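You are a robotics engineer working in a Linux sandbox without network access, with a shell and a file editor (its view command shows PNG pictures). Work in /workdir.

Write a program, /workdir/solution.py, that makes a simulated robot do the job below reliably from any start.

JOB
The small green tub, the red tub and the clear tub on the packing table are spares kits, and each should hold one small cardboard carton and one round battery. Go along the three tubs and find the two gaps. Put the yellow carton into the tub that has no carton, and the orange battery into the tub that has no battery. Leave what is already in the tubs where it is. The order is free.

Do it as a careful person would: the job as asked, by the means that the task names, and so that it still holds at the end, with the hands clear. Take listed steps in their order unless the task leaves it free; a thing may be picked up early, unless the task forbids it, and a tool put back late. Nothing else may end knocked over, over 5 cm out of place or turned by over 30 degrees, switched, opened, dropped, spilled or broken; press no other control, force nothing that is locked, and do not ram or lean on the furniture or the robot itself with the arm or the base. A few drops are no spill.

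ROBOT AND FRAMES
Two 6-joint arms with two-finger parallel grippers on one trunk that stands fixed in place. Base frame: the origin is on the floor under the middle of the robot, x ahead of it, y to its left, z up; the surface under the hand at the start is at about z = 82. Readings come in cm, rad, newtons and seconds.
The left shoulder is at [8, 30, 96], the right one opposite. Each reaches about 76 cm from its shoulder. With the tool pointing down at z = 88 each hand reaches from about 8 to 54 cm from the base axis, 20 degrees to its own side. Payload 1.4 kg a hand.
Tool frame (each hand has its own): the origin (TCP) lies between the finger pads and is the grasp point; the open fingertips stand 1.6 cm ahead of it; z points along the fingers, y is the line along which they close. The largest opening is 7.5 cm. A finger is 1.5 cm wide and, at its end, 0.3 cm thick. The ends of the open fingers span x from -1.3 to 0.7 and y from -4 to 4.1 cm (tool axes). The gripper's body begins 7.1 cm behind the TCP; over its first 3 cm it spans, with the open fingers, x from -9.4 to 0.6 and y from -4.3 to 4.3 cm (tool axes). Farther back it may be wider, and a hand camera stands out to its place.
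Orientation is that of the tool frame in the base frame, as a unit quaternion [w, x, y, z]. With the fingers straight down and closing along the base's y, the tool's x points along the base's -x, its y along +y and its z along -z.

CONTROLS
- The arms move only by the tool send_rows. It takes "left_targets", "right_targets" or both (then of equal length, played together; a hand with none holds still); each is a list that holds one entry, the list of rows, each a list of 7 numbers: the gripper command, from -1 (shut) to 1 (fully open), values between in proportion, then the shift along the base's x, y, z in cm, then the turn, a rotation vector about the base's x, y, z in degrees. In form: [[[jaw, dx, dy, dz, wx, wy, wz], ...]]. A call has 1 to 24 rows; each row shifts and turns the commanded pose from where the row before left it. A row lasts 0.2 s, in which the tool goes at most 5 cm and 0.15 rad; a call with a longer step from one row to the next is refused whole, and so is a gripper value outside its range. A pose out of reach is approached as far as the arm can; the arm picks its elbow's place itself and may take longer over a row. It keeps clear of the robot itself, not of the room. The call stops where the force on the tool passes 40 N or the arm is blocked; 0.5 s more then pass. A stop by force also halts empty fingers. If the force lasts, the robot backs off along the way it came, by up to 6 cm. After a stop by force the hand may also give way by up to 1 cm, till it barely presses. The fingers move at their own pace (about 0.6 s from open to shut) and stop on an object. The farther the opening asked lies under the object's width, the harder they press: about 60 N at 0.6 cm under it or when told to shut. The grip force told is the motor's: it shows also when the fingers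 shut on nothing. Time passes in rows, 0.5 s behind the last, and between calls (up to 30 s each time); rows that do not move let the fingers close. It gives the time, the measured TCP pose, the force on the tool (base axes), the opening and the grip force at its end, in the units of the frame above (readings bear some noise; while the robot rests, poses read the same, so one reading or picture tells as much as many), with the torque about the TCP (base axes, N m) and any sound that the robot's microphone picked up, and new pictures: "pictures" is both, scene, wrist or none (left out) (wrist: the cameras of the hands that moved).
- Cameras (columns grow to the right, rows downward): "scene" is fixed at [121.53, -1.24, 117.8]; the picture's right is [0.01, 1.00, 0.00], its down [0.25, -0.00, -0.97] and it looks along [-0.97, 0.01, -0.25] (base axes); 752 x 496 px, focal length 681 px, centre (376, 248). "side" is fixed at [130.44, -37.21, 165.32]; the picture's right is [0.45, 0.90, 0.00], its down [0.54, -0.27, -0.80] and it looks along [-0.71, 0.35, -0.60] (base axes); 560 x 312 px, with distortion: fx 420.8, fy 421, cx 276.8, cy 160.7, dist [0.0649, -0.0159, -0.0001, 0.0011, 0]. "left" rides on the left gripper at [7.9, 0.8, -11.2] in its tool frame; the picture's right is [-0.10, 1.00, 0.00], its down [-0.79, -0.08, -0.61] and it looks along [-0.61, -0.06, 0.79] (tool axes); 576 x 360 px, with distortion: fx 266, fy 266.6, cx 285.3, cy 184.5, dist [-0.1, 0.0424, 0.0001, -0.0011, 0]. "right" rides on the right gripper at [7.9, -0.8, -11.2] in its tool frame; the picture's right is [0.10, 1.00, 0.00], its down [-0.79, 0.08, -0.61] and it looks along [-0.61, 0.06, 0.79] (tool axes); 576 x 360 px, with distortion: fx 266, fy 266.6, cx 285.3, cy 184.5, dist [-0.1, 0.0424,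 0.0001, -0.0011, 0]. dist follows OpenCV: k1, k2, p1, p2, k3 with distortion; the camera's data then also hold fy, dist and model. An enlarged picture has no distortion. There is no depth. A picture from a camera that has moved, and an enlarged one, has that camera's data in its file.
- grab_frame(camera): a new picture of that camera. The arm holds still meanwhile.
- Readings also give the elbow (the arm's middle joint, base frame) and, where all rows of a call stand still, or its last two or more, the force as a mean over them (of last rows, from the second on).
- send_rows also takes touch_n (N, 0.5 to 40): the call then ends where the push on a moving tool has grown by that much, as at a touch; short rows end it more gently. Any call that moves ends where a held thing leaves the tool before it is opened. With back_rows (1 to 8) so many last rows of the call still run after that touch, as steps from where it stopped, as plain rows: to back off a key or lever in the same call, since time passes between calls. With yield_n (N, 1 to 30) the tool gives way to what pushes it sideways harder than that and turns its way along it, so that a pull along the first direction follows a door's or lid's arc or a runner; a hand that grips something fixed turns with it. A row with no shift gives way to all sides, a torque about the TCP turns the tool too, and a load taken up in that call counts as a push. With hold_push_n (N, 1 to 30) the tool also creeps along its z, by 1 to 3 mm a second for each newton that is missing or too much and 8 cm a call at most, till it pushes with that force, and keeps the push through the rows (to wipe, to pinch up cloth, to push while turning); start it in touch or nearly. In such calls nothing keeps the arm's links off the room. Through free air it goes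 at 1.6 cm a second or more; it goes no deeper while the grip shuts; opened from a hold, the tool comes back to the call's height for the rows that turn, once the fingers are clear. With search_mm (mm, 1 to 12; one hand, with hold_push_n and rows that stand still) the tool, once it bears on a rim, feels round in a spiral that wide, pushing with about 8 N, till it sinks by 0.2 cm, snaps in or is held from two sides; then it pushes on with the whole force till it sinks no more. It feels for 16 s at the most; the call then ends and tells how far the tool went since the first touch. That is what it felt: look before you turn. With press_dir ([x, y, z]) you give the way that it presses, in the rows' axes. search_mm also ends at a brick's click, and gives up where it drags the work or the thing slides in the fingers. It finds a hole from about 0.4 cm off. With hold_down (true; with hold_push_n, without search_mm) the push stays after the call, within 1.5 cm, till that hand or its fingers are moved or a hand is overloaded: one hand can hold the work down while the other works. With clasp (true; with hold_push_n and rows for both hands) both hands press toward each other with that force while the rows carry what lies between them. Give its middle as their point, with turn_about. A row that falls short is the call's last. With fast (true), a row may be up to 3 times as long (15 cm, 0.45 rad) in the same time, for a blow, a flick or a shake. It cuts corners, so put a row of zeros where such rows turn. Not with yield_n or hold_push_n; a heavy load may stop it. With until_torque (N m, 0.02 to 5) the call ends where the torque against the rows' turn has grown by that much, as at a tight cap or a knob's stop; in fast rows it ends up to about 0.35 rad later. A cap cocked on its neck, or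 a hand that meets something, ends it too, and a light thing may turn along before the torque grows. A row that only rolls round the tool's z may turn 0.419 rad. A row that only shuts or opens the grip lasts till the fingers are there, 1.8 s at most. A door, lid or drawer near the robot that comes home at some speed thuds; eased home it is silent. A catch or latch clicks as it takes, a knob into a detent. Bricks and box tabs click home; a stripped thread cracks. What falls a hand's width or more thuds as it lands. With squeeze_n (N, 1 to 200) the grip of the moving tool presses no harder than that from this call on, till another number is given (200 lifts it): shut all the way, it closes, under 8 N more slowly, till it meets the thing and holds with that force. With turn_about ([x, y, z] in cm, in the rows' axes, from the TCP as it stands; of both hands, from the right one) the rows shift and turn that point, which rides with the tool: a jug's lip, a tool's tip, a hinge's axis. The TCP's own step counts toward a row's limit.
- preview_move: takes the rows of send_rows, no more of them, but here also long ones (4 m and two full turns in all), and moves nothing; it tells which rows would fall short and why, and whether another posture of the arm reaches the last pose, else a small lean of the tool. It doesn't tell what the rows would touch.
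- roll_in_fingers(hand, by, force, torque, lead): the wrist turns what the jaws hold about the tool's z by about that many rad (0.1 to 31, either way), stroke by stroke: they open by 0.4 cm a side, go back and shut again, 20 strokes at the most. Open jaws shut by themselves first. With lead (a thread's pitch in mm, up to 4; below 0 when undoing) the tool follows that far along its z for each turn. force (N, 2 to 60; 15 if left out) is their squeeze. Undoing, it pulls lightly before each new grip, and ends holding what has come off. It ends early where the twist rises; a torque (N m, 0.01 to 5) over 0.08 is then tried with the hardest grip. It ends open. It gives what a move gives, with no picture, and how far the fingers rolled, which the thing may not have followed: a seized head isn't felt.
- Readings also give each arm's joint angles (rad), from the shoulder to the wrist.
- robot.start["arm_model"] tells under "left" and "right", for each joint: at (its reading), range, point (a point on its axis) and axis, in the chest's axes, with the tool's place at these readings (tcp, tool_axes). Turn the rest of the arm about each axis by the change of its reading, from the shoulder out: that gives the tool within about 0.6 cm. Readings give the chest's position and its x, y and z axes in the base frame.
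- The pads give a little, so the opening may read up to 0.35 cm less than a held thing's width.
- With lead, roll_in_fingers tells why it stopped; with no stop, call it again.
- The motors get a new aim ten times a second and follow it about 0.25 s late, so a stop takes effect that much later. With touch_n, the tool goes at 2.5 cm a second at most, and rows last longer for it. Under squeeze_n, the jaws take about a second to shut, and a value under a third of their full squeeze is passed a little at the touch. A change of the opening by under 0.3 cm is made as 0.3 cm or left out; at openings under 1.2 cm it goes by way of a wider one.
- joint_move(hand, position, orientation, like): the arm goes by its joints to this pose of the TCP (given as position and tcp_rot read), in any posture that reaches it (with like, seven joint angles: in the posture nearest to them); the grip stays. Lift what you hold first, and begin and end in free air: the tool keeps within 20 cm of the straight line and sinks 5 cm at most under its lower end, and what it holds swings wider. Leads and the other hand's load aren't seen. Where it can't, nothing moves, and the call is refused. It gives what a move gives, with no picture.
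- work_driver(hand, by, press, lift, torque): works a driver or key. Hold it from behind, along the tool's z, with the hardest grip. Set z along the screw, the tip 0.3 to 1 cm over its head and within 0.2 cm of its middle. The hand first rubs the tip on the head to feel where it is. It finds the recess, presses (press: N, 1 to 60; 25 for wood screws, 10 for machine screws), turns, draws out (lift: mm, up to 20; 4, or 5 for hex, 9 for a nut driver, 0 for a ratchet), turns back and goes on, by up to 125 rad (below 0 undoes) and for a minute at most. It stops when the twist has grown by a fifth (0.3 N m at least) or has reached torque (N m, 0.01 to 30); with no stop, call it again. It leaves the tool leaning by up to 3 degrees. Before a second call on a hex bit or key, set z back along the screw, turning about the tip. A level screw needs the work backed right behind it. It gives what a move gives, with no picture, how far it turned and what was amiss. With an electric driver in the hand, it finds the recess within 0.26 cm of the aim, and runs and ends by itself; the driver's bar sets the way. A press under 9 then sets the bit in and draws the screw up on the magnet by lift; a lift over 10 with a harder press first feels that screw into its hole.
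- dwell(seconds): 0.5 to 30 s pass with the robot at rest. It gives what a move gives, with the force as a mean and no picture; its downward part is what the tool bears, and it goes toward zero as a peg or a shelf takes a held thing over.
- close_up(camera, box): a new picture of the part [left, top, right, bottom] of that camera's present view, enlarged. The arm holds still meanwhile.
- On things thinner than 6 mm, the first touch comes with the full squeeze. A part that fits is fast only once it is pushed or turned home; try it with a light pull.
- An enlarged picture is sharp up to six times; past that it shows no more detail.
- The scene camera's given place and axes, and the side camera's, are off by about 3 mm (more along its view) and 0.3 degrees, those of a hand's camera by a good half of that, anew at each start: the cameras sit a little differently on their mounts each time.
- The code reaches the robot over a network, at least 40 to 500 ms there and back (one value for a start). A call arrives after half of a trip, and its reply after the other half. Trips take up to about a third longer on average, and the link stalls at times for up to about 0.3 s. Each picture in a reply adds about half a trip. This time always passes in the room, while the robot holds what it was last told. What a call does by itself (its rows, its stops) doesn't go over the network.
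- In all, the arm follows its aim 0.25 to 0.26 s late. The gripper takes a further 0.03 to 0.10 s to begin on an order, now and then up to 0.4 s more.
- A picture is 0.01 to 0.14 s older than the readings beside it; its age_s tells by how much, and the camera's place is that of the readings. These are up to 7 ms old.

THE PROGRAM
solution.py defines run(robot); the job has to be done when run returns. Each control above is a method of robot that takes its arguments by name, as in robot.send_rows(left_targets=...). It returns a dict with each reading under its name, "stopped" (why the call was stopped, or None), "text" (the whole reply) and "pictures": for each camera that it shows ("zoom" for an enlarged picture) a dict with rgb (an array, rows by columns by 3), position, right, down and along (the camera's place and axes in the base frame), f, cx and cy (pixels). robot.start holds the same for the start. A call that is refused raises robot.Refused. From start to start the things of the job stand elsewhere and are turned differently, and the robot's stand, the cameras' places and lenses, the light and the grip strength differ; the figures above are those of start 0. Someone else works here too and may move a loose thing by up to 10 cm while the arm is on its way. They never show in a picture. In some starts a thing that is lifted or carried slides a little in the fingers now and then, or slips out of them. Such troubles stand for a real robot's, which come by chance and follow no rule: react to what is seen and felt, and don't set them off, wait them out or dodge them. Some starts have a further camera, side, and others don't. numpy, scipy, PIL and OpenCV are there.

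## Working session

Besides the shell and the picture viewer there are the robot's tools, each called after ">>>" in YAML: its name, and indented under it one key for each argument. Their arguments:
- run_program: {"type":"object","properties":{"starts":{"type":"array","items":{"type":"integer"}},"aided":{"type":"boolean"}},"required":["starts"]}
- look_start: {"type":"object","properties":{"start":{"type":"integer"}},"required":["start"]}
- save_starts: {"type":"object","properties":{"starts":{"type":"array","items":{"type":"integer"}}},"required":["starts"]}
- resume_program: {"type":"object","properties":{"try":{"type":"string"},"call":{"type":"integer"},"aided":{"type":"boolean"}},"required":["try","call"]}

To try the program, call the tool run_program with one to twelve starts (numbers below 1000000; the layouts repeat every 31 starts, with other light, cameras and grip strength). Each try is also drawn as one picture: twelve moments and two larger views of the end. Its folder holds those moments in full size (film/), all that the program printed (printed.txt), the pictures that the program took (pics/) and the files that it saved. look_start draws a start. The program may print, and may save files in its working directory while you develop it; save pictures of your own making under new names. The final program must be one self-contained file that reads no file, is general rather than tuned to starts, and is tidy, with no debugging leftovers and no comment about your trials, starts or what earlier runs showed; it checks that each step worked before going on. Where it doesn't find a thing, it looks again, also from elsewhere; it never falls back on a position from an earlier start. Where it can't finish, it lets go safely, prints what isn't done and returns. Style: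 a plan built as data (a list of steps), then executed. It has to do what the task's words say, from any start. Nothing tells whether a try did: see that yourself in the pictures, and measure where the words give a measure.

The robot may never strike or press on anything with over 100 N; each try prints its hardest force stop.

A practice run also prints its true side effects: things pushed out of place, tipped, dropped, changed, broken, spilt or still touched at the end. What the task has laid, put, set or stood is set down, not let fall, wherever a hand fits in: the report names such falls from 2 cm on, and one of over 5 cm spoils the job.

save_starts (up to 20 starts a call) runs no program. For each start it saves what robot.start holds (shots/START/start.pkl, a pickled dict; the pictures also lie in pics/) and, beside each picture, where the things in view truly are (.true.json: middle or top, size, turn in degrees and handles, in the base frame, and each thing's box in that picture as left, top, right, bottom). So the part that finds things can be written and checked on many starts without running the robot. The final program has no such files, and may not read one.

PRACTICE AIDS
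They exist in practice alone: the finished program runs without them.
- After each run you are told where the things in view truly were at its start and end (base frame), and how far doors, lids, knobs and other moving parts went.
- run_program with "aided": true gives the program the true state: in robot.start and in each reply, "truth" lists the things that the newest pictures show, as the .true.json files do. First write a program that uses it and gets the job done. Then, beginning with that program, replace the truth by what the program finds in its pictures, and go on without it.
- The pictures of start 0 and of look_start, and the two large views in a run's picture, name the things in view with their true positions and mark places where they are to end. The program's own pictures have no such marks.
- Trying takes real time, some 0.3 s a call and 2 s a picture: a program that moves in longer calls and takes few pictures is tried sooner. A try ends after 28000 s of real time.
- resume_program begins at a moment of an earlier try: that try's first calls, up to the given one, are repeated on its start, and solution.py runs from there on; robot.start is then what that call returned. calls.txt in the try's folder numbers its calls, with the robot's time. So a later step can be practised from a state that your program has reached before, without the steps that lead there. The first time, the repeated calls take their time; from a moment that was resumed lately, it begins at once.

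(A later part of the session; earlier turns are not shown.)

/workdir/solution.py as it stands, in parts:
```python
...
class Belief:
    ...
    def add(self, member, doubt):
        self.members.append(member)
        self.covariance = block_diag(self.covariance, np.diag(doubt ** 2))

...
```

```bash
cd /workdir; sed -n 1080,1380p solution.py
```

```text
# ---------------------------------------------------------------- the job

SURVEY = ((56, 16), (56, -6), (48, 6), (62, 26), (64, 4), (46, 28), (46, -18), (36, 12), (36, -10), (52, 40), (60, -24))
ROLLS = (1.6, -1.6, 0.0)
AWKWARD = 45.0
RELUCTANCE = np.array([0.1, 0.1, 3.0, 1.0, 1.0, 0.0])
# How far above its place an item may come to rest and be let go, for each try at setting it down with one hold.
LEEWAYS = (1.0, 1.9, 1.9)


class Job:
    """The actions of the job; each checks its result and raises Trouble where it has not worked."""

    def __init__(self, robot):
        self.robot = robot
        self.arms = [Arm(robot, side) for side in ("left", "right")]
        self.scene = Scene(self.arms)
        self.gaps, self.last_place, self.inspected = {}, {}, {}
        self.source, self.leeways = None, []

    @property
    def carrier(self):
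        return next((arm for arm in self.arms if arm.item), None)

    def besides(self, item):
        return [thing for thing in self.scene.things if thing is not item]

    def tub(self, name):
        return self.scene.find(name) or self.locate(name)

    def park(self, arm):
        place = shift(30, 36 * np.sign(arm.root[1]), 96)
        if norm(place[:3, 3] - arm.tool[:3, 3]) > 4:
            arm.travel(place @ DOWN, self.scene.things)

    def make_way(self, arm):
        self.park(next(other for other in self.arms if other is not arm))

    def look(self, arm, in_hand=False):
        """Take a picture with that hand's camera; returns it and the things seen in it."""
        view = View(self.robot.grab_frame(camera=arm.side)["pictures"][arm.side], arm)
        if arm.item:
            if not arm.grips(arm.item):
                raise Trouble(f"the {arm.item.name} is no longer in the fingers")
            if in_hand:
                arm.held = find_in_hand(view)
            view.open *= 1 - view.stencil(carry(arm.tool @ arm.held, arm.item.skin()), 8)
        seen = self.scene.absorb(view)
        self.last_place.update({thing.name: thing.place.copy() for thing in seen})
        return view, seen

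    def look_at(self, spot, roll, far_arm=False):
        """Look down on a spot of the table with the arm that is nearer to it, or with the other one."""
        target = np.r_[spot[:2], TABLE]
        arm = sorted(self.arms, key=lambda arm: norm(target - arm.root))[far_arm]
        self.make_way(arm)
        arm.jaw = 0.0
        arm.travel(arm.viewpoint(target, roll * np.sign(arm.root[1])), self.scene.things)
        return self.look(arm)

    def locate(self, name):
        """See the thing afresh: where it last was, else in the tubs, else anywhere; a faint match counts last."""
        self.scene.scores.pop(self.scene.find(name), None)
        for least, survey_roll in ((0.7, ROLLS[2]), (0.0, ROLLS[0])):
            last = [(self.last_place[name], roll) for roll in ROLLS] if name in self.last_place else []
            tubs = [(thing.place, ROLLS[0]) for thing in self.scene.things if thing.is_tub and last]
            for spot, roll in last + tubs + [(spot, survey_roll) for spot in SURVEY]:
                view, seen = self.look_at(spot, roll)
                if name == "clear tub":
                    seen = self.scene.seek_clear_tub(view)
                thing = self.scene.find(name)
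                if thing in seen and self.scene.scores[thing] > least:
                    return thing
        raise DeadEnd(f"the {name} shows in no picture")

    # ------------------------------------------------------------ finding the gaps

    def find_tubs(self):
        for name in ("red tub", "green tub", "clear tub"):
            self.tub(name)

    def has(self, name, kind):
        """How clearly that tub showed a thing of this kind in it: 0 if it did not, a half if it was not looked into."""
        if name not in self.inspected:
            return 0.5
        stock = [thing for thing in self.scene.contents(self.inspected[name]) if thing.colour != ITEMS[thing.kind]]
        return max((self.scene.scores[thing] for thing in stock if thing.kind == kind), default=0.0)

    def inspect(self, name, views=((ROLLS[0], False), (ROLLS[1], False))):
        """Look into a tub, from a second side too unless the first shows a full kit."""
        for roll, far_arm in views:
            view, _ = self.look_at(self.tub(name).place, roll, far_arm)
            if name == "clear tub":
                self.scene.seek_clear_tub(view)
            if not self.scene.find(name):
                raise Trouble(f"the {name} is not where it was")
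            self.scene.take_stock(view, self.tub(name))
            self.inspected[name] = replace(self.tub(name))
            if min(self.has(name, kind) for kind in ITEMS) > 0.6:
                break

    def find_gap(self, kind):
        for views in ([(ROLLS[2], False)], [(roll, True) for roll in ROLLS[:2]], None):
            gap, other, _ = sorted(TUBS, key=lambda name: self.has(name, kind))
            if self.has(other, kind) > self.has(gap, kind) + 0.3 and gap in self.inspected:
                self.gaps[kind] = gap
                print(f"The {gap} has no {kind}.")
                return
            for name in (gap, other) if views else ():
                self.inspect(name, views)
        raise DeadEnd(f"the pictures do not tell whether the {gap} or the {other} lacks a {kind}")

    # ------------------------------------------------------------ filling a gap

    def hover(self, arm, goal, things):
        """Bring the hand over the goal, clear of all things; returns its height over the goal."""
        heights = np.arange(HOVER, HOVER + 5, 0.5)
        room = clearance(carry(shift(0, 0, heights) @ goal, arm.shape()), things, slim=False)
        height = heights[np.argmax(np.minimum(room, 1.5))]
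        self.make_way(arm)
        arm.travel(shift(0, 0, height + 1) @ goal, self.scene.things)
        arm.settle(shift(0, 0, height) @ goal, 0.5)
        return height

    def descend(self, arm, target, aim, height):
        """Lower the hand onto aim() in steps, correcting it from a picture at each; returns how far off it ends."""
        first = aim()
        for level in np.linspace(height, 0, int(height / 1.6) + 2)[1:]:
            drift = difference(aim(), first)
            if self.scene.lost(target) or norm(drift[:3]) > 2.5 or norm(drift[3:]) > 0.3:
                raise Trouble(f"the {target.name} is not where it was")
            arm.settle(shift(0, 0, height) @ aim(), 0.15)
            miss, height = arm.settle(shift(0, 0, level) @ aim(), 0.2 if level else 0.15), level
            if miss > 0.9:
                break
            if level:
                self.look(arm)
        return miss + height

    def pick(self, item, tub):
        _, arm, grasp, values = plan_transfer(self.arms, item, tub, self.besides(item))
        arm.jaw, planned = values[3], item.pose
        height = self.hover(arm, grasp.poses(values)[0], self.besides(item))
        _, seen = self.look(arm)
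        moved = difference(item.pose, planned)
        if item not in seen or norm(moved[:3]) > 2.0 or norm(moved[3:]) > 0.25:
            raise Trouble(f"the {item.name} is not where it was")
        if self.descend(arm, item, lambda: grasp.poses(values)[0], height) > 0.7:
            raise Trouble(f"the fingers are held up above the {item.name}")
        if item.kind == "battery":
            arm.touch_down(1.2)
            arm.set_jaw(item.size[1] + 0.5)
            arm.touch_down(0.5)
        arm.set_jaw(0, 6)
        if not arm.grips(item):
            opening = arm.opening
            arm.set_jaw(values[3])
            raise Trouble(f"the fingers shut to {opening:.1f} cm, which is not the width of the {item.name}")
        self.scene.drop(item)
        arm.item, arm.held = item, grasp.poses(values)[1]
        self.source, self.leeways = item.place.copy(), list(LEEWAYS)
        arm.rise([shift(0, 0, height) @ arm.tool], 1.5)
        self.look(arm, in_hand=True)

    def set_down(self, arm, tub, leeway, limit=np.inf):
        """Lower the held item into the tub and let it go; it may be held up by the leeway before it is there."""
        item, berth = arm.item, Berth(arm.item, tub)

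        def cost(values):
            return berth.cost(values, arm.held, arm, self.scene.things)

        def aim():
            return berth.poses(values)[0] @ np.linalg.inv(arm.held)

        planned, values, _ = best_of([(cost, part, None) for part in sectors(berth.bounds, 2)])
        if planned > limit:
            self.put_back(arm)
            raise Trouble(f"the {item.name} was held in a way that does not fit into the {tub.name}")
        height, first = self.hover(arm, aim(), self.scene.things), aim()
        self.look(arm, in_hand=True)
        values, adjusted = minimise(lambda trial: cost(trial) + (trial - values) ** 2 @ RELUCTANCE, *berth.bounds, values)
        change = difference(aim(), first)
        if adjusted > 1.3 * planned + 3 or norm(change[:3]) > 3.0 or norm(change[3:]) > 0.35:
            raise Trouble(f"the {item.name} or the {tub.name} has shifted")
        short = self.descend(arm, tub, aim, height)
        if short > leeway:
            raise Trouble(f"the {item.name} is held up {short:.1f} cm before its place")
        room = clearance(carry(arm.tool, hand_points(item.size[1] + RELEASE_GAP)), self.scene.things)
        arm.touch_down(min(values[5] + 1.2, room + 0.3))
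        arm.set_jaw(item.size[1] + RELEASE_GAP, 4)
        arm.item, item.pose = None, berth.poses(values)[1]
        self.scene.add(item, LANDING_DOUBT)
        self.last_place[item.name] = item.place.copy()
        arm.rise(plan_withdrawal(arm.tool, arm.jaw, self.scene.things), 0.8)

    def put_back(self, arm):
        """Set the held item down on the table where it was taken from."""
        self.set_down(arm, Thing("spot", "", lying("spot", *self.source[:2], 0, TABLE - TUB_FLOOR)), 3.5)

    def back_off(self):
        """After trouble: note what has been lost from the fingers, and lift the hands out of everything."""
        for arm in self.arms:
            arm.note(self.robot.dwell(seconds=0.5))
            if arm.item and not arm.grips(arm.item):
                self.last_place[arm.item.name], arm.item = arm.tool[:3, 3], None
            rise = CLUTTER + 0.5 - carry(arm.tool, arm.shape())[:, 2].min()
            if rise > 0.5:
                arm.rise([shift(0, 0, rise) @ arm.tool], 1.2)

    def receiver(self, kind):
        """The tub that lacks this kind; if it has been moved, it is looked into anew with empty hands."""
        if kind not in self.gaps:
            raise DeadEnd(f"it is not known which tub lacks a {kind}")
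        name = self.gaps[kind]
        tub, was = self.scene.find(name), self.inspected[name]
        if not tub or was.outside(carry(tub.pose, tub.skin())).max() > 2.5:
            self.let_go()
            for thing in self.scene.contents(was):
                self.scene.drop(thing)
            self.inspect(name)
        return self.tub(name)

    def is_filled(self, kind):
        """Whether a new picture shows the item in its tub, with none of its coloured part over the rim."""
        item = self.locate(f"{ITEMS[kind]} {kind}")
        coloured = carry(item.pose, outlines(kind, item.colour)[0].points)
        return self.receiver(kind).outside(coloured).max() < 0.8

    def fill_gap(self, kind):
        """Carry the item to its tub, unless it lies there already."""
        if self.carrier and (self.carrier.item.kind != kind or not self.leeways):
            self.let_go()
        tub = self.receiver(kind)
        if not self.carrier:
            if self.is_filled(kind):
                return
            tub, item = self.receiver(kind), self.scene.find(f"{ITEMS[kind]} {kind}")
            if not item:
                raise Trouble(f"the {kind} is not where it was")
            self.pick(item, tub)
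        self.set_down(self.carrier, tub, self.leeways.pop(0), AWKWARD)
        if not self.is_filled(kind):
            raise Trouble(f"the {kind} has not come to lie in the {tub.name}")

    def let_go(self):
        """Leave nothing in the hands."""
        self.back_off()
        if self.carrier:
            self.put_back(self.carrier)

    def clear_hands(self):
        self.let_go()
        for arm in self.arms:
            self.park(arm)


@dataclass
class Step:
    title: str
    action: Callable
    arguments: tuple = ()
    tries: int = 3


PLAN = [
    Step("find the three tubs", Job.find_tubs),
    Step("look into the green tub", Job.inspect, ("green tub",)),
    Step("look into the red tub", Job.inspect, ("red tub",)),
    Step("look into the clear tub", Job.inspect, ("clear tub",)),
    Step("find the tub that has no carton", Job.find_gap, ("carton",)),
    Step("find the tub that has no battery", Job.find_gap, ("battery",)),
    Step("put the yellow carton into its tub", Job.fill_gap, ("carton",), tries=12),
    Step("put the orange battery into its tub", Job.fill_gap, ("battery",), tries=12),
    Step("see that the yellow carton is still in its tub", Job.fill_gap, ("carton",)),
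    Step("move the hands clear", Job.clear_hands),
]


def carry_out(job, step):
    """Try the step until it has worked; returns whether it has."""
    for attempt in range(step.tries):
        try:
            if attempt:
                job.back_off()
            step.action(job, *step.arguments)
            return True
        except Trouble as trouble:
            print(f"Trouble: {trouble}")
            if isinstance(trouble, DeadEnd):
                break
    return False


def run(robot):
    job = Job(robot)
    for step in PLAN:
        done = carry_out(job, step)
        print(f"{'Done' if done else 'NOT DONE'}: {step.title}")
        if not done:
            carry_out(job, Step("let go safely", Job.let_go))
```

```bash
cd /workdir; python - <<'E'
import ast,re
s=open('solution.py').read()
t=ast.parse(s)
names=set()
for n in ast.walk(t):
    if isinstance(n,(ast.FunctionDef,ast.ClassDef)): names.add(n.name)
    if isinstance(n,ast.Assign) and n.col_offset==0:
        for x in ast.walk(n.targets[0]):
            if isinstance(x,ast.Name): names.add(x.id)
    if isinstance(n,(ast.Import,ast.ImportFrom)):
        for a in n.names: names.add(a.asname or a.name)
for n in sorted(names):
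    if len(re.findall(r'\b'+re.escape(n)+r'\b',s))<2: print('unused',n)
print(max(len(l) for l in s.splitlines()), sum(len(l)>120 for l in s.splitlines()))
E
grep -n -i -E "truth|open\(|pickle|debug|trial run|start [0-9]" solution.py; python -c "import solution; print('ok')"
```

```text
unused run
122 4
ok
```

>>> run_program:
  starts: [100,101,102,103,104,105]
  aided: false

```text
start 100: the program ran to its end; ended at 279 s after 142 calls; force stops 0; side effects: none; picture: runs/015_start100/film.png
truly, at the start (base frame, cm): valve carton middle [41.7, -15.8, 83.4], turned 47.0 degrees; finished badge tub middle [58.3, -6.7, 83.7], turned -139.0 degrees; rechargeable cell middle [50.3, 8.5, 82.7], turned -122.0 degrees; weak valve tub middle [61.0, 10.0, 84.0], turned 90.0 degrees; postal scale on button middle [48.7, -24.5, 85.6], slid to -0.0 (shut 0.0, open 0.2); postal scale tare button middle [48.7, -39.5, 85.6], slid to -0.0 (shut 0.0, open 0.2); rechargeable cell middle [54.6, 25.0, 83.1], turned 90.0 degrees; postal scale middle [58.0, -32.0, 83.7], turned -90.0 degrees; food box middle [59.0, 25.0, 85.0], turned -180.0 degrees; scale pan middle [61.5, -32.0, 86.6], slid to -0.0 (shut -0.2, open 0.8); valve carton middle [61.5, 25.0, 83.8], turned 90.0 degrees; rechargeable cell middle [56.1, -8.7, 83.1], turned -139.0 degrees; valve carton middle [58.5, 10.0, 83.8], turned 90.0 degrees; packed mailer middle [51.0, -57.0, 83.5], turned -86.0 degrees; stationery drawer middle [57.2, -53.7, 69.8], slid to 0.0 (shut 0.0, open 33.6); upper die middle [74.5, 32.0, 93.9], slid to 5.5 (shut -0.2, open 5.7)
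truly, at the end (base frame, cm): valve carton middle [59.4, -5.9, 83.8], turned 41.0 degrees; finished badge tub middle [58.3, -6.7, 83.7], turned -139.0 degrees; rechargeable cell middle [65.4, 11.1, 83.1], turned -167.0 degrees; weak valve tub middle [60.9, 9.9, 84.0], turned 90.0 degrees; postal scale tare button middle [48.7, -39.5, 85.6], slid to -0.0 (shut 0.0, open 0.2); postal scale on button middle [48.7, -24.5, 85.6], slid to -0.0 (shut 0.0, open 0.2); rechargeable cell middle [54.6, 25.0, 83.1], turned 90.0 degrees; postal scale middle [58.0, -32.0, 83.7], turned -90.0 degrees; packed mailer middle [51.0, -57.0, 83.5], turned -86.0 degrees; scale pan middle [61.5, -32.0, 86.6], slid to -0.0 (shut -0.2, open 0.8); food box middle [59.0, 25.0, 85.0], turned -180.0 degrees; valve carton middle [61.5, 25.0, 83.8], turned 90.0 degrees; rechargeable cell middle [56.1, -8.7, 83.1], turned -139.0 degrees; valve carton middle [58.4, 9.9, 83.8], turned 90.0 degrees; stationery drawer middle [57.2, -53.7, 69.8], slid to 0.0 (shut 0.0, open 33.6); cd case middle [67.5, -57.0, 85.6], turned -93.0 degrees
truly, parts that move: postal scale on button slides from 0 (shut) to 2 (open) mm: -0 at the start, -0 to -0 on the way, -0 at the end; postal scale tare button slides from 0 (shut) to 2 (open) mm: -0 at the start, -0 to -0 on the way, -0 at the end; scale pan slides from -2 (shut) to 8 (open) mm: -0 at the start, -0 to -0 on the way, -0 at the end; stationery drawer slides from 0 (shut) to 336 (open) mm: 0 at the start, 0 to 0 on the way, 0 at the end; upper die slides from -2 (shut) to 57 (open) mm: 55 at the start, 55 to 55 on the way, 55 at the end; mailer drawer slides from 0 (shut) to 336 (open) mm: 0 at the start, 0 to 0 on the way, 0 at the end; label printer print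 button slides from 0 (shut) to 2 (open) mm: -0 at the start, -0 to -0 on the way, -0 at the end; sealer arm turns from 14 (shut) to 0 (open) degrees: 14 at the start, 14 to 14 on the way, 14 at the end
Done: find the three tubs
Done: look into the green tub
Done: look into the red tub
Done: look into the clear tub
The green tub has no carton.
Done: find the tub that has no carton
The red tub has no battery.
Done: find the tub that has no battery
Done: put the yellow carton into its tub
Done: put the orange battery into its tub
Done: see that the yellow carton is still in its tub
Done: move the hands clear

start 101: the program ran to its end; ended at 335 s after 160 calls; force stops 0; side effects: none; picture: runs/015_start101/film.png
truly, at the start (base frame, cm): valve carton middle [51.0, -9.3, 83.4], turned 81.0 degrees; finished badge tub middle [62.0, -6.7, 83.7], turned 97.0 degrees; rechargeable cell middle [51.6, 15.5, 82.7], turned 145.0 degrees; weak valve tub middle [66.0, 10.0, 84.0], turned 90.0 degrees; postal scale on button middle [53.7, -24.5, 85.6], slid to -0.0 (shut 0.0, open 0.2); postal scale tare button middle [53.7, -39.5, 85.6], slid to -0.0 (shut 0.0, open 0.2); rechargeable cell middle [59.6, 25.0, 83.1], turned 90.0 degrees; postal scale middle [63.0, -32.0, 83.7], turned -90.0 degrees; food box middle [64.0, 25.0, 85.0], turned -180.0 degrees; scale pan middle [66.5, -32.0, 86.6], slid to -0.0 (shut -0.2, open 0.8); valve carton middle [66.5, 25.0, 83.8], turned 90.0 degrees; valve carton middle [63.5, 10.0, 83.8], turned 90.0 degrees; packed mailer middle [56.0, -57.0, 83.5], turned -86.0 degrees; rechargeable cell middle [61.6, -3.7, 83.1], turned 97.0 degrees; stationery drawer middle [62.2, -53.7, 69.8], slid to 0.0 (shut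 0.0, open 33.6); mailer drawer middle [62.2, 5.0, 69.8], slid to 0.0 (shut 0.0, open 33.6)
truly, at the end (base frame, cm): valve carton middle [62.6, -8.8, 83.8], turned 97.0 degrees; finished badge tub middle [62.1, -6.7, 83.7], turned 97.0 degrees; rechargeable cell middle [71.2, 10.6, 83.1], turned -13.0 degrees; weak valve tub middle [66.0, 10.0, 84.0], turned 90.0 degrees; postal scale tare button middle [53.7, -39.5, 85.6], slid to -0.0 (shut 0.0, open 0.2); postal scale on button middle [53.7, -24.5, 85.6], slid to -0.0 (shut 0.0, open 0.2); rechargeable cell middle [59.6, 25.0, 83.1], turned 90.0 degrees; postal scale middle [63.0, -32.0, 83.7], turned -90.0 degrees; packed mailer middle [56.0, -57.0, 83.5], turned -86.0 degrees; food box middle [64.0, 25.0, 85.0], turned -180.0 degrees; scale pan middle [66.5, -32.0, 86.6], slid to -0.0 (shut -0.2, open 0.8); valve carton middle [66.5, 25.0, 83.8], turned 90.0 degrees; valve carton middle [63.5, 10.0, 83.8], turned 90.0 degrees
truly, parts that move: postal scale on button slides from 0 (shut) to 2 (open) mm: -0 at the start, -0 to -0 on the way, -0 at the end; postal scale tare button slides from 0 (shut) to 2 (open) mm: -0 at the start, -0 to -0 on the way, -0 at the end; scale pan slides from -2 (shut) to 8 (open) mm: -0 at the start, -0 to -0 on the way, -0 at the end; stationery drawer slides from 0 (shut) to 336 (open) mm: 0 at the start, 0 to 0 on the way, 0 at the end; mailer drawer slides from 0 (shut) to 336 (open) mm: 0 at the start, 0 to 0 on the way, 0 at the end; badge drawer slides from 0 (shut) to 336 (open) mm: 0 at the start, 0 to 0 on the way, 0 at the end; badge press lever turns from 55 (shut) to 0 (open) degrees: 55 at the start, 55 to 55 on the way, 55 at the end; upper die slides from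 -2 (shut) to 57 (open) mm: 55 at the start, 55 to 55 on the way, 55 at the end
Done: find the three tubs
Done: look into the green tub
Done: look into the red tub
Done: look into the clear tub
The green tub has no carton.
Done: find the tub that has no carton
The red tub has no battery.
Done: find the tub that has no battery
Done: put the yellow carton into its tub
Done: put the orange battery into its tub
Done: see that the yellow carton is still in its tub
Done: move the hands clear

start 102: the program ran to its end; ended at 380 s after 169 calls; force stops 0; side effects: none; picture: runs/015_start102/film.png
truly, at the start (base frame, cm): valve carton middle [49.0, 12.2, 83.4], turned -3.0 degrees; finished badge tub middle [61.7, -1.4, 83.7], turned 155.0 degrees; rechargeable cell middle [50.7, 20.2, 82.7], turned -131.0 degrees; weak valve tub middle [66.0, 15.0, 84.0], turned 90.0 degrees; postal scale tare button middle [53.7, -34.5, 85.6], slid to -0.0 (shut 0.0, open 0.2); postal scale on button middle [53.7, -19.5, 85.6], slid to -0.0 (shut 0.0, open 0.2); rechargeable cell middle [59.6, 30.0, 83.1], turned 90.0 degrees; postal scale middle [63.0, -27.0, 83.7], turned -90.0 degrees; food box middle [64.0, 30.0, 85.0], turned -180.0 degrees; valve carton middle [66.5, 30.0, 83.8], turned 90.0 degrees; scale pan middle [66.5, -27.0, 86.6], slid to -0.0 (shut -0.2, open 0.8); packed mailer middle [56.0, -52.0, 83.5], turned -86.0 degrees; valve carton middle [63.5, 15.0, 83.8], turned 90.0 degrees; stationery drawer middle [62.2, -48.7, 69.8], slid to 0.0 (shut 0.0, open 33.6); mailer drawer middle [62.2, 10.0, 69.8], slid to 0.0 (shut 0.0, open 33.6); rechargeable cell middle [59.0, -0.1, 83.1], turned 155.0 degrees
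truly, at the end (base frame, cm): valve carton middle [63.3, -2.9, 83.8], turned 15.0 degrees; finished badge tub middle [61.9, -1.5, 83.7], turned 154.0 degrees; rechargeable cell middle [71.8, 15.7, 83.1], turned -5.0 degrees; weak valve tub middle [66.0, 15.0, 84.0], turned 90.0 degrees; postal scale tare button middle [53.7, -34.5, 85.6], slid to -0.0 (shut 0.0, open 0.2); postal scale on button middle [53.7, -19.5, 85.6], slid to -0.0 (shut 0.0, open 0.2); rechargeable cell middle [59.6, 30.0, 83.1], turned 90.0 degrees; packed mailer middle [56.0, -52.0, 83.5], turned -86.0 degrees; postal scale middle [63.0, -27.0, 83.7], turned -90.0 degrees; food box middle [64.0, 30.0, 85.0], turned -180.0 degrees; scale pan middle [66.5, -27.0, 86.6], slid to -0.0 (shut -0.2, open 0.8); valve carton middle [66.5, 30.0, 83.8], turned 90.0 degrees; valve carton middle [63.5, 15.0, 83.8], turned 90.0 degrees; stationery drawer middle [62.2, -48.7, 69.8], slid to 0.0 (shut 0.0, open 33.6); self inking stamp middle [54.0, -70.0, 85.7], turned -90.0 degrees
truly, parts that move: postal scale tare button slides from 0 (shut) to 2 (open) mm: -0 at the start, -0 to -0 on the way, -0 at the end; postal scale on button slides from 0 (shut) to 2 (open) mm: -0 at the start, -0 to -0 on the way, -0 at the end; scale pan slides from -2 (shut) to 8 (open) mm: -0 at the start, -0 to -0 on the way, -0 at the end; stationery drawer slides from 0 (shut) to 336 (open) mm: 0 at the start, 0 to 0 on the way, 0 at the end; mailer drawer slides from 0 (shut) to 336 (open) mm: 0 at the start, 0 to 0 on the way, 0 at the end; upper die slides from -2 (shut) to 57 (open) mm: 55 at the start, 55 to 55 on the way, 55 at the end; sealer arm turns from 14 (shut) to 0 (open) degrees: 14 at the start, 14 to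 14 on the way, 14 at the end; badge press lever turns from 55 (shut) to 0 (open) degrees: 55 at the start, 55 to 55 on the way, 55 at the end
Done: find the three tubs
Done: look into the green tub
Done: look into the red tub
Done: look into the clear tub
The green tub has no carton.
Done: find the tub that has no carton
The red tub has no battery.
Done: find the tub that has no battery
Trouble: the yellow carton is not where it was
Trouble: stopped in row 6 (left hand): the held thing left the tool; the commanded pose is now the measured one
Done: put the yellow carton into its tub
Done: put the orange battery into its tub
Done: see that the yellow carton is still in its tub
Done: move the hands clear

start 103: the program ran to its end; ended at 305 s after 161 calls; force stops 0; side effects: none; picture: runs/015_start103/film.png
truly, at the start (base frame, cm): valve carton middle [48.4, 1.5, 83.4], turned -83.0 degrees; finished badge tub middle [62.8, -5.3, 83.7], turned 3.0 degrees; rechargeable cell middle [48.2, 29.1, 82.7], turned 80.0 degrees; weak valve tub middle [66.0, 15.0, 84.0], turned 90.0 degrees; postal scale tare button middle [53.7, -34.5, 85.6], slid to -0.0 (shut 0.0, open 0.2); postal scale on button middle [53.7, -19.5, 85.6], slid to -0.0 (shut 0.0, open 0.2); rechargeable cell middle [59.6, 30.0, 83.1], turned 90.0 degrees; postal scale middle [63.0, -27.0, 83.7], turned -90.0 degrees; food box middle [64.0, 30.0, 85.0], turned -180.0 degrees; scale pan middle [66.5, -27.0, 86.6], slid to -0.0 (shut -0.2, open 0.8); valve carton middle [66.5, 30.0, 83.8], turned 90.0 degrees; packed mailer middle [56.0, -52.0, 83.5], turned -86.0 degrees; valve carton middle [63.5, 15.0, 83.8], turned 90.0 degrees; stationery drawer middle [62.2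, -48.7, 69.8], slid to 0.0 (shut 0.0, open 33.6); mailer drawer middle [62.2, 10.0, 69.8], slid to 0.0 (shut 0.0, open 33.6); rechargeable cell middle [65.8, -5.1, 83.1], turned 3.0 degrees
truly, at the end (base frame, cm): valve carton middle [62.0, -4.4, 83.8], turned 3.0 degrees; finished badge tub middle [63.3, -5.0, 83.7], turned 2.0 degrees; rechargeable cell middle [70.8, 16.2, 83.1], turned 159.0 degrees; weak valve tub middle [66.0, 15.0, 84.0], turned 90.0 degrees; postal scale tare button middle [53.7, -34.5, 85.6], slid to -0.0 (shut 0.0, open 0.2); postal scale on button middle [53.7, -19.5, 85.6], slid to -0.0 (shut 0.0, open 0.2); rechargeable cell middle [59.6, 30.0, 83.1], turned 90.0 degrees; packed mailer middle [56.0, -52.0, 83.5], turned -86.0 degrees; postal scale middle [63.0, -27.0, 83.7], turned -90.0 degrees; food box middle [64.0, 30.0, 85.0], turned -180.0 degrees; scale pan middle [66.5, -27.0, 86.6], slid to -0.0 (shut -0.2, open 0.8); valve carton middle [66.5, 30.0, 83.8], turned 90.0 degrees; valve carton middle [63.5, 15.0, 83.8], turned 90.0 degrees; self inking stamp middle [54.0, -70.0, 85.7], turned -90.0 degrees; stationery drawer middle [62.2, -48.7, 69.8], slid to 0.0 (shut 0.0, open 33.6)
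truly, parts that move: postal scale tare button slides from 0 (shut) to 2 (open) mm: -0 at the start, -0 to -0 on the way, -0 at the end; postal scale on button slides from 0 (shut) to 2 (open) mm: -0 at the start, -0 to -0 on the way, -0 at the end; scale pan slides from -2 (shut) to 8 (open) mm: -0 at the start, -0 to -0 on the way, -0 at the end; stationery drawer slides from 0 (shut) to 336 (open) mm: 0 at the start, 0 to 0 on the way, 0 at the end; mailer drawer slides from 0 (shut) to 336 (open) mm: 0 at the start, 0 to 0 on the way, 0 at the end; upper die slides from -2 (shut) to 57 (open) mm: 55 at the start, 55 to 55 on the way, 55 at the end; sealer arm turns from 14 (shut) to 0 (open) degrees: 14 at the start, 14 to 14 on the way, 14 at the end; label printer print button slides from 0 (shut) to 2 (open) mm: -0 at the start, -0 to -0 on the way, -0 at the end
Done: find the three tubs
Done: look into the green tub
Done: look into the red tub
Done: look into the clear tub
The green tub has no carton.
Done: find the tub that has no carton
The red tub has no battery.
Done: find the tub that has no battery
Trouble: the yellow carton is not where it was
Done: put the yellow carton into its tub
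Done: put the orange battery into its tub
Done: see that the yellow carton is still in its tub
Done: move the hands clear

start 104: the program ran to its end; ended at 311 s after 152 calls; force stops 0; side effects: none; picture: runs/015_start104/film.png
truly, at the start (base frame, cm): valve carton middle [46.9, -14.8, 83.4], turned 71.0 degrees; finished badge tub middle [63.4, -5.2, 83.7], turned -93.0 degrees; rechargeable cell middle [53.0, 11.2, 82.7], turned -58.0 degrees; weak valve tub middle [66.0, 10.0, 84.0], turned 90.0 degrees; postal scale on button middle [53.7, -24.5, 85.6], slid to -0.0 (shut 0.0, open 0.2); postal scale tare button middle [53.7, -39.5, 85.6], slid to -0.0 (shut 0.0, open 0.2); rechargeable cell middle [59.6, 25.0, 83.1], turned 90.0 degrees; postal scale middle [63.0, -32.0, 83.7], turned -90.0 degrees; food box middle [64.0, 25.0, 85.0], turned -180.0 degrees; scale pan middle [66.5, -32.0, 86.6], slid to -0.0 (shut -0.2, open 0.8); valve carton middle [66.5, 25.0, 83.8], turned 90.0 degrees; valve carton middle [63.5, 10.0, 83.8], turned 90.0 degrees; packed mailer middle [56.0, -57.0, 83.5], turned -86.0 degrees; rechargeable cell middle [63.3, -8.2, 83.1], turned -93.0 degrees; stationery drawer middle [62.2, -53.7, 69.8], slid to 0.0 (shut 0.0, open 33.6); mailer drawer middle [62.2, 5.0, 69.8], slid to 0.0 (shut 0.0, open 33.6)
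truly, at the end (base frame, cm): valve carton middle [64.0, -4.6, 83.8], turned 85.0 degrees; finished badge tub middle [63.5, -5.2, 83.7], turned -93.0 degrees; rechargeable cell middle [70.9, 10.8, 83.1], turned -25.0 degrees; weak valve tub middle [66.0, 10.0, 84.0], turned 90.0 degrees; postal scale tare button middle [53.7, -39.5, 85.6], slid to -0.0 (shut 0.0, open 0.2); postal scale on button middle [53.7, -24.5, 85.6], slid to -0.0 (shut 0.0, open 0.2); rechargeable cell middle [59.6, 25.0, 83.1], turned 90.0 degrees; postal scale middle [63.0, -32.0, 83.7], turned -90.0 degrees; packed mailer middle [56.0, -57.0, 83.5], turned -86.0 degrees; food box middle [64.0, 25.0, 85.0], turned -180.0 degrees; scale pan middle [66.5, -32.0, 86.6], slid to -0.0 (shut -0.2, open 0.8); valve carton middle [66.5, 25.0, 83.8], turned 90.0 degrees; valve carton middle [63.5, 10.0, 83.8], turned 90.0 degrees; stationery drawer middle [62.2, -53.7, 69.8], slid to 0.0 (shut 0.0, open 33.6); rechargeable cell middle [63.3, -8.2, 83.1], turned -93.0 degrees
truly, parts that move: postal scale on button slides from 0 (shut) to 2 (open) mm: -0 at the start, -0 to -0 on the way, -0 at the end; postal scale tare button slides from 0 (shut) to 2 (open) mm: -0 at the start, -0 to -0 on the way, -0 at the end; scale pan slides from -2 (shut) to 8 (open) mm: -0 at the start, -0 to -0 on the way, -0 at the end; stationery drawer slides from 0 (shut) to 336 (open) mm: 0 at the start, 0 to 0 on the way, 0 at the end; mailer drawer slides from 0 (shut) to 336 (open) mm: 0 at the start, 0 to 0 on the way, 0 at the end; upper die slides from -2 (shut) to 57 (open) mm: 55 at the start, 55 to 55 on the way, 55 at the end; badge drawer slides from 0 (shut) to 336 (open) mm: 0 at the start, 0 to 0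 on the way, 0 at the end; sealer arm turns from 14 (shut) to 0 (open) degrees: 14 at the start, 14 to 14 on the way, 14 at the end
Done: find the three tubs
Done: look into the green tub
Done: look into the red tub
Done: look into the clear tub
The green tub has no carton.
Done: find the tub that has no carton
The red tub has no battery.
Done: find the tub that has no battery
Done: put the yellow carton into its tub
Done: put the orange battery into its tub
Done: see that the yellow carton is still in its tub
Done: move the hands clear

start 105: the program ran to its end; ended at 283 s after 153 calls; force stops 0; side effects: none; picture: runs/015_start105/film.png
truly, at the start (base frame, cm): valve carton middle [45.9, -6.5, 83.4], turned 3.0 degrees; finished badge tub middle [63.7, -8.0, 83.7], turned -162.0 degrees; rechargeable cell middle [54.0, 6.6, 82.7], turned 99.0 degrees; weak valve tub middle [66.0, 10.0, 84.0], turned 90.0 degrees; postal scale on button middle [53.7, -24.5, 85.6], slid to -0.0 (shut 0.0, open 0.2); postal scale tare button middle [53.7, -39.5, 85.6], slid to -0.0 (shut 0.0, open 0.2); rechargeable cell middle [59.6, 25.0, 83.1], turned 90.0 degrees; postal scale middle [63.0, -32.0, 83.7], turned -90.0 degrees; food box middle [64.0, 25.0, 85.0], turned -180.0 degrees; scale pan middle [66.5, -32.0, 86.6], slid to -0.0 (shut -0.2, open 0.8); valve carton middle [66.5, 25.0, 83.8], turned 90.0 degrees; rechargeable cell middle [60.9, -9.0, 83.1], turned -162.0 degrees; valve carton middle [63.5, 10.0, 83.8], turned 90.0 degrees; packed mailer middle [56.0, -57.0, 83.5], turned -86.0 degrees; stationery drawer middle [62.2, -53.7, 69.8], slid to 0.0 (shut 0.0, open 33.6); mailer drawer middle [62.2, 5.0, 69.8], slid to 0.0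 (shut 0.0, open 33.6)
truly, at the end (base frame, cm): valve carton middle [66.7, -7.1, 83.8], turned -160.0 degrees; finished badge tub middle [64.1, -7.9, 83.7], turned -161.0 degrees; rechargeable cell middle [71.5, 10.5, 83.1], turned -6.0 degrees; weak valve tub middle [66.0, 10.0, 84.0], turned 90.0 degrees; postal scale tare button middle [53.7, -39.5, 85.6], slid to -0.0 (shut 0.0, open 0.2); postal scale on button middle [53.7, -24.5, 85.6], slid to -0.0 (shut 0.0, open 0.2); rechargeable cell middle [59.6, 25.0, 83.1], turned 90.0 degrees; postal scale middle [63.0, -32.0, 83.7], turned -90.0 degrees; packed mailer middle [56.0, -57.0, 83.5], turned -86.0 degrees; food box middle [64.0, 25.0, 85.0], turned -180.0 degrees; scale pan middle [66.5, -32.0, 86.6], slid to -0.0 (shut -0.2, open 0.8); valve carton middle [66.5, 25.0, 83.8], turned 90.0 degrees; rechargeable cell middle [61.3, -8.9, 83.1], turned -161.0 degrees; valve carton middle [63.4, 10.0, 83.8], turned 90.0 degrees
truly, parts that move: postal scale on button slides from 0 (shut) to 2 (open) mm: -0 at the start, -0 to -0 on the way, -0 at the end; postal scale tare button slides from 0 (shut) to 2 (open) mm: -0 at the start, -0 to -0 on the way, -0 at the end; scale pan slides from -2 (shut) to 8 (open) mm: -0 at the start, -0 to -0 on the way, -0 at the end; stationery drawer slides from 0 (shut) to 336 (open) mm: 0 at the start, 0 to 0 on the way, 0 at the end; mailer drawer slides from 0 (shut) to 336 (open) mm: 0 at the start, 0 to 0 on the way, 0 at the end; upper die slides from -2 (shut) to 57 (open) mm: 55 at the start, 55 to 55 on the way, 55 at the end; sealer arm turns from 14 (shut) to 0 (open) degrees: 14 at the start, 14 to 14 on the way, 14 at the end; label printer print button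 slides from 0 (shut) to 2 (open) mm: -0 at the start, -0 to -0 on the way, -0 at the end
Done: find the three tubs
Done: look into the green tub
Done: look into the red tub
Done: look into the clear tub
The green tub has no carton.
Done: find the tub that has no carton
The red tub has no battery.
Done: find the tub that has no battery
Done: put the yellow carton into its tub
Done: put the orange battery into its tub
Done: see that the yellow carton is still in its tub
Done: move the hands clear
```

View /workdir/runs/015_start102/film.png

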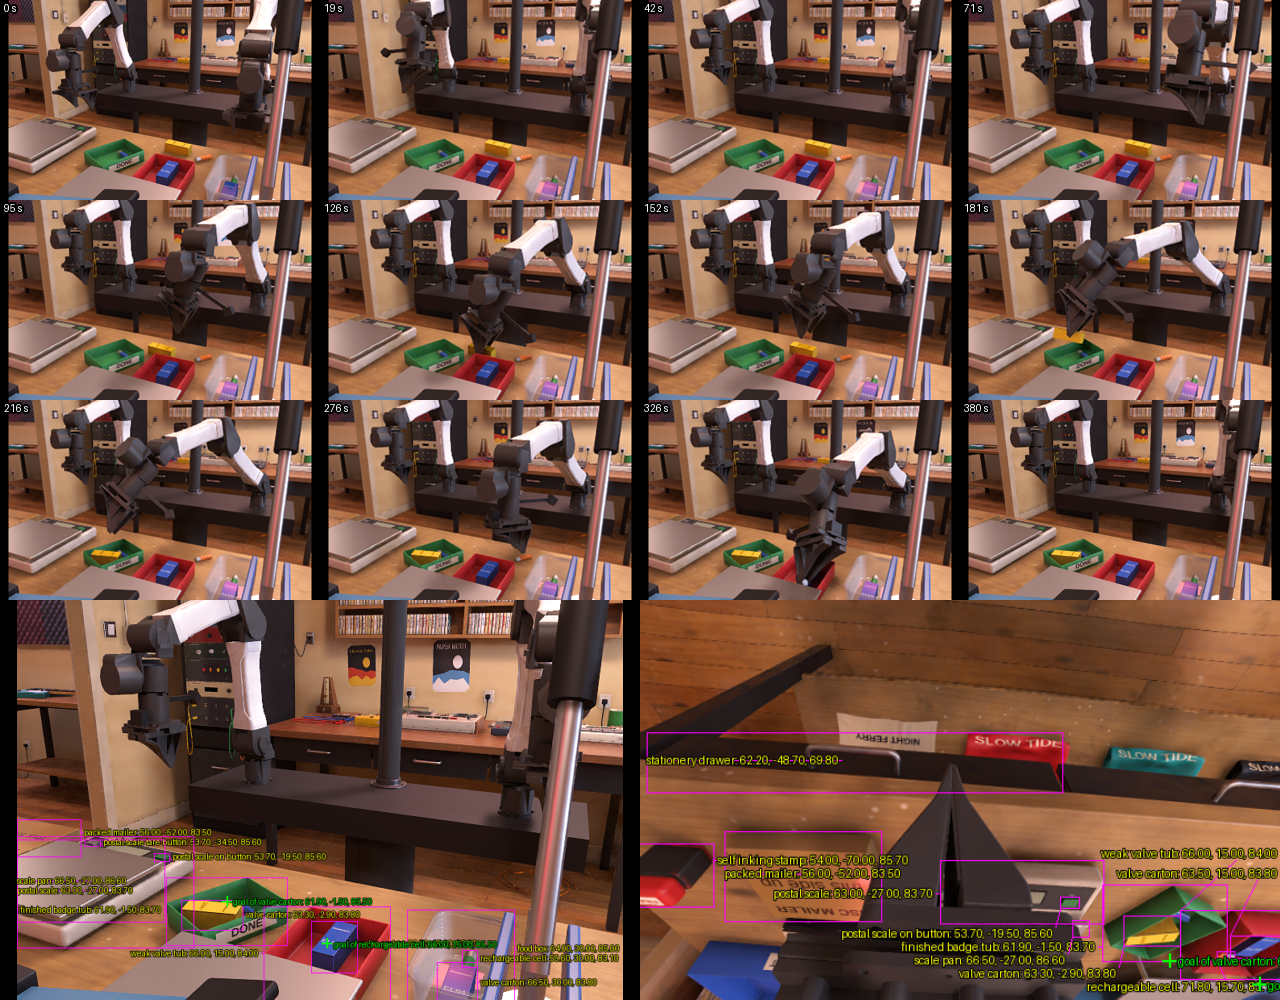

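```bash
cd /workdir; ls runs/015_start102 runs/015_start102/film; grep -n -i -B6 -A6 "left the tool" runs/015_start102/calls.txt | cut -c1-220
```

```text
runs/015_start102:
calls.txt
film
film.png
pics
printed.txt
solution.py

runs/015_start102/film:
00_0s.png
01_19s.png
02_42s.png
03_71s.png
04_95s.png
05_126s.png
06_152s.png
07_181s.png
08_216s.png
09_276s.png
10_326s.png
11_380s.png
```

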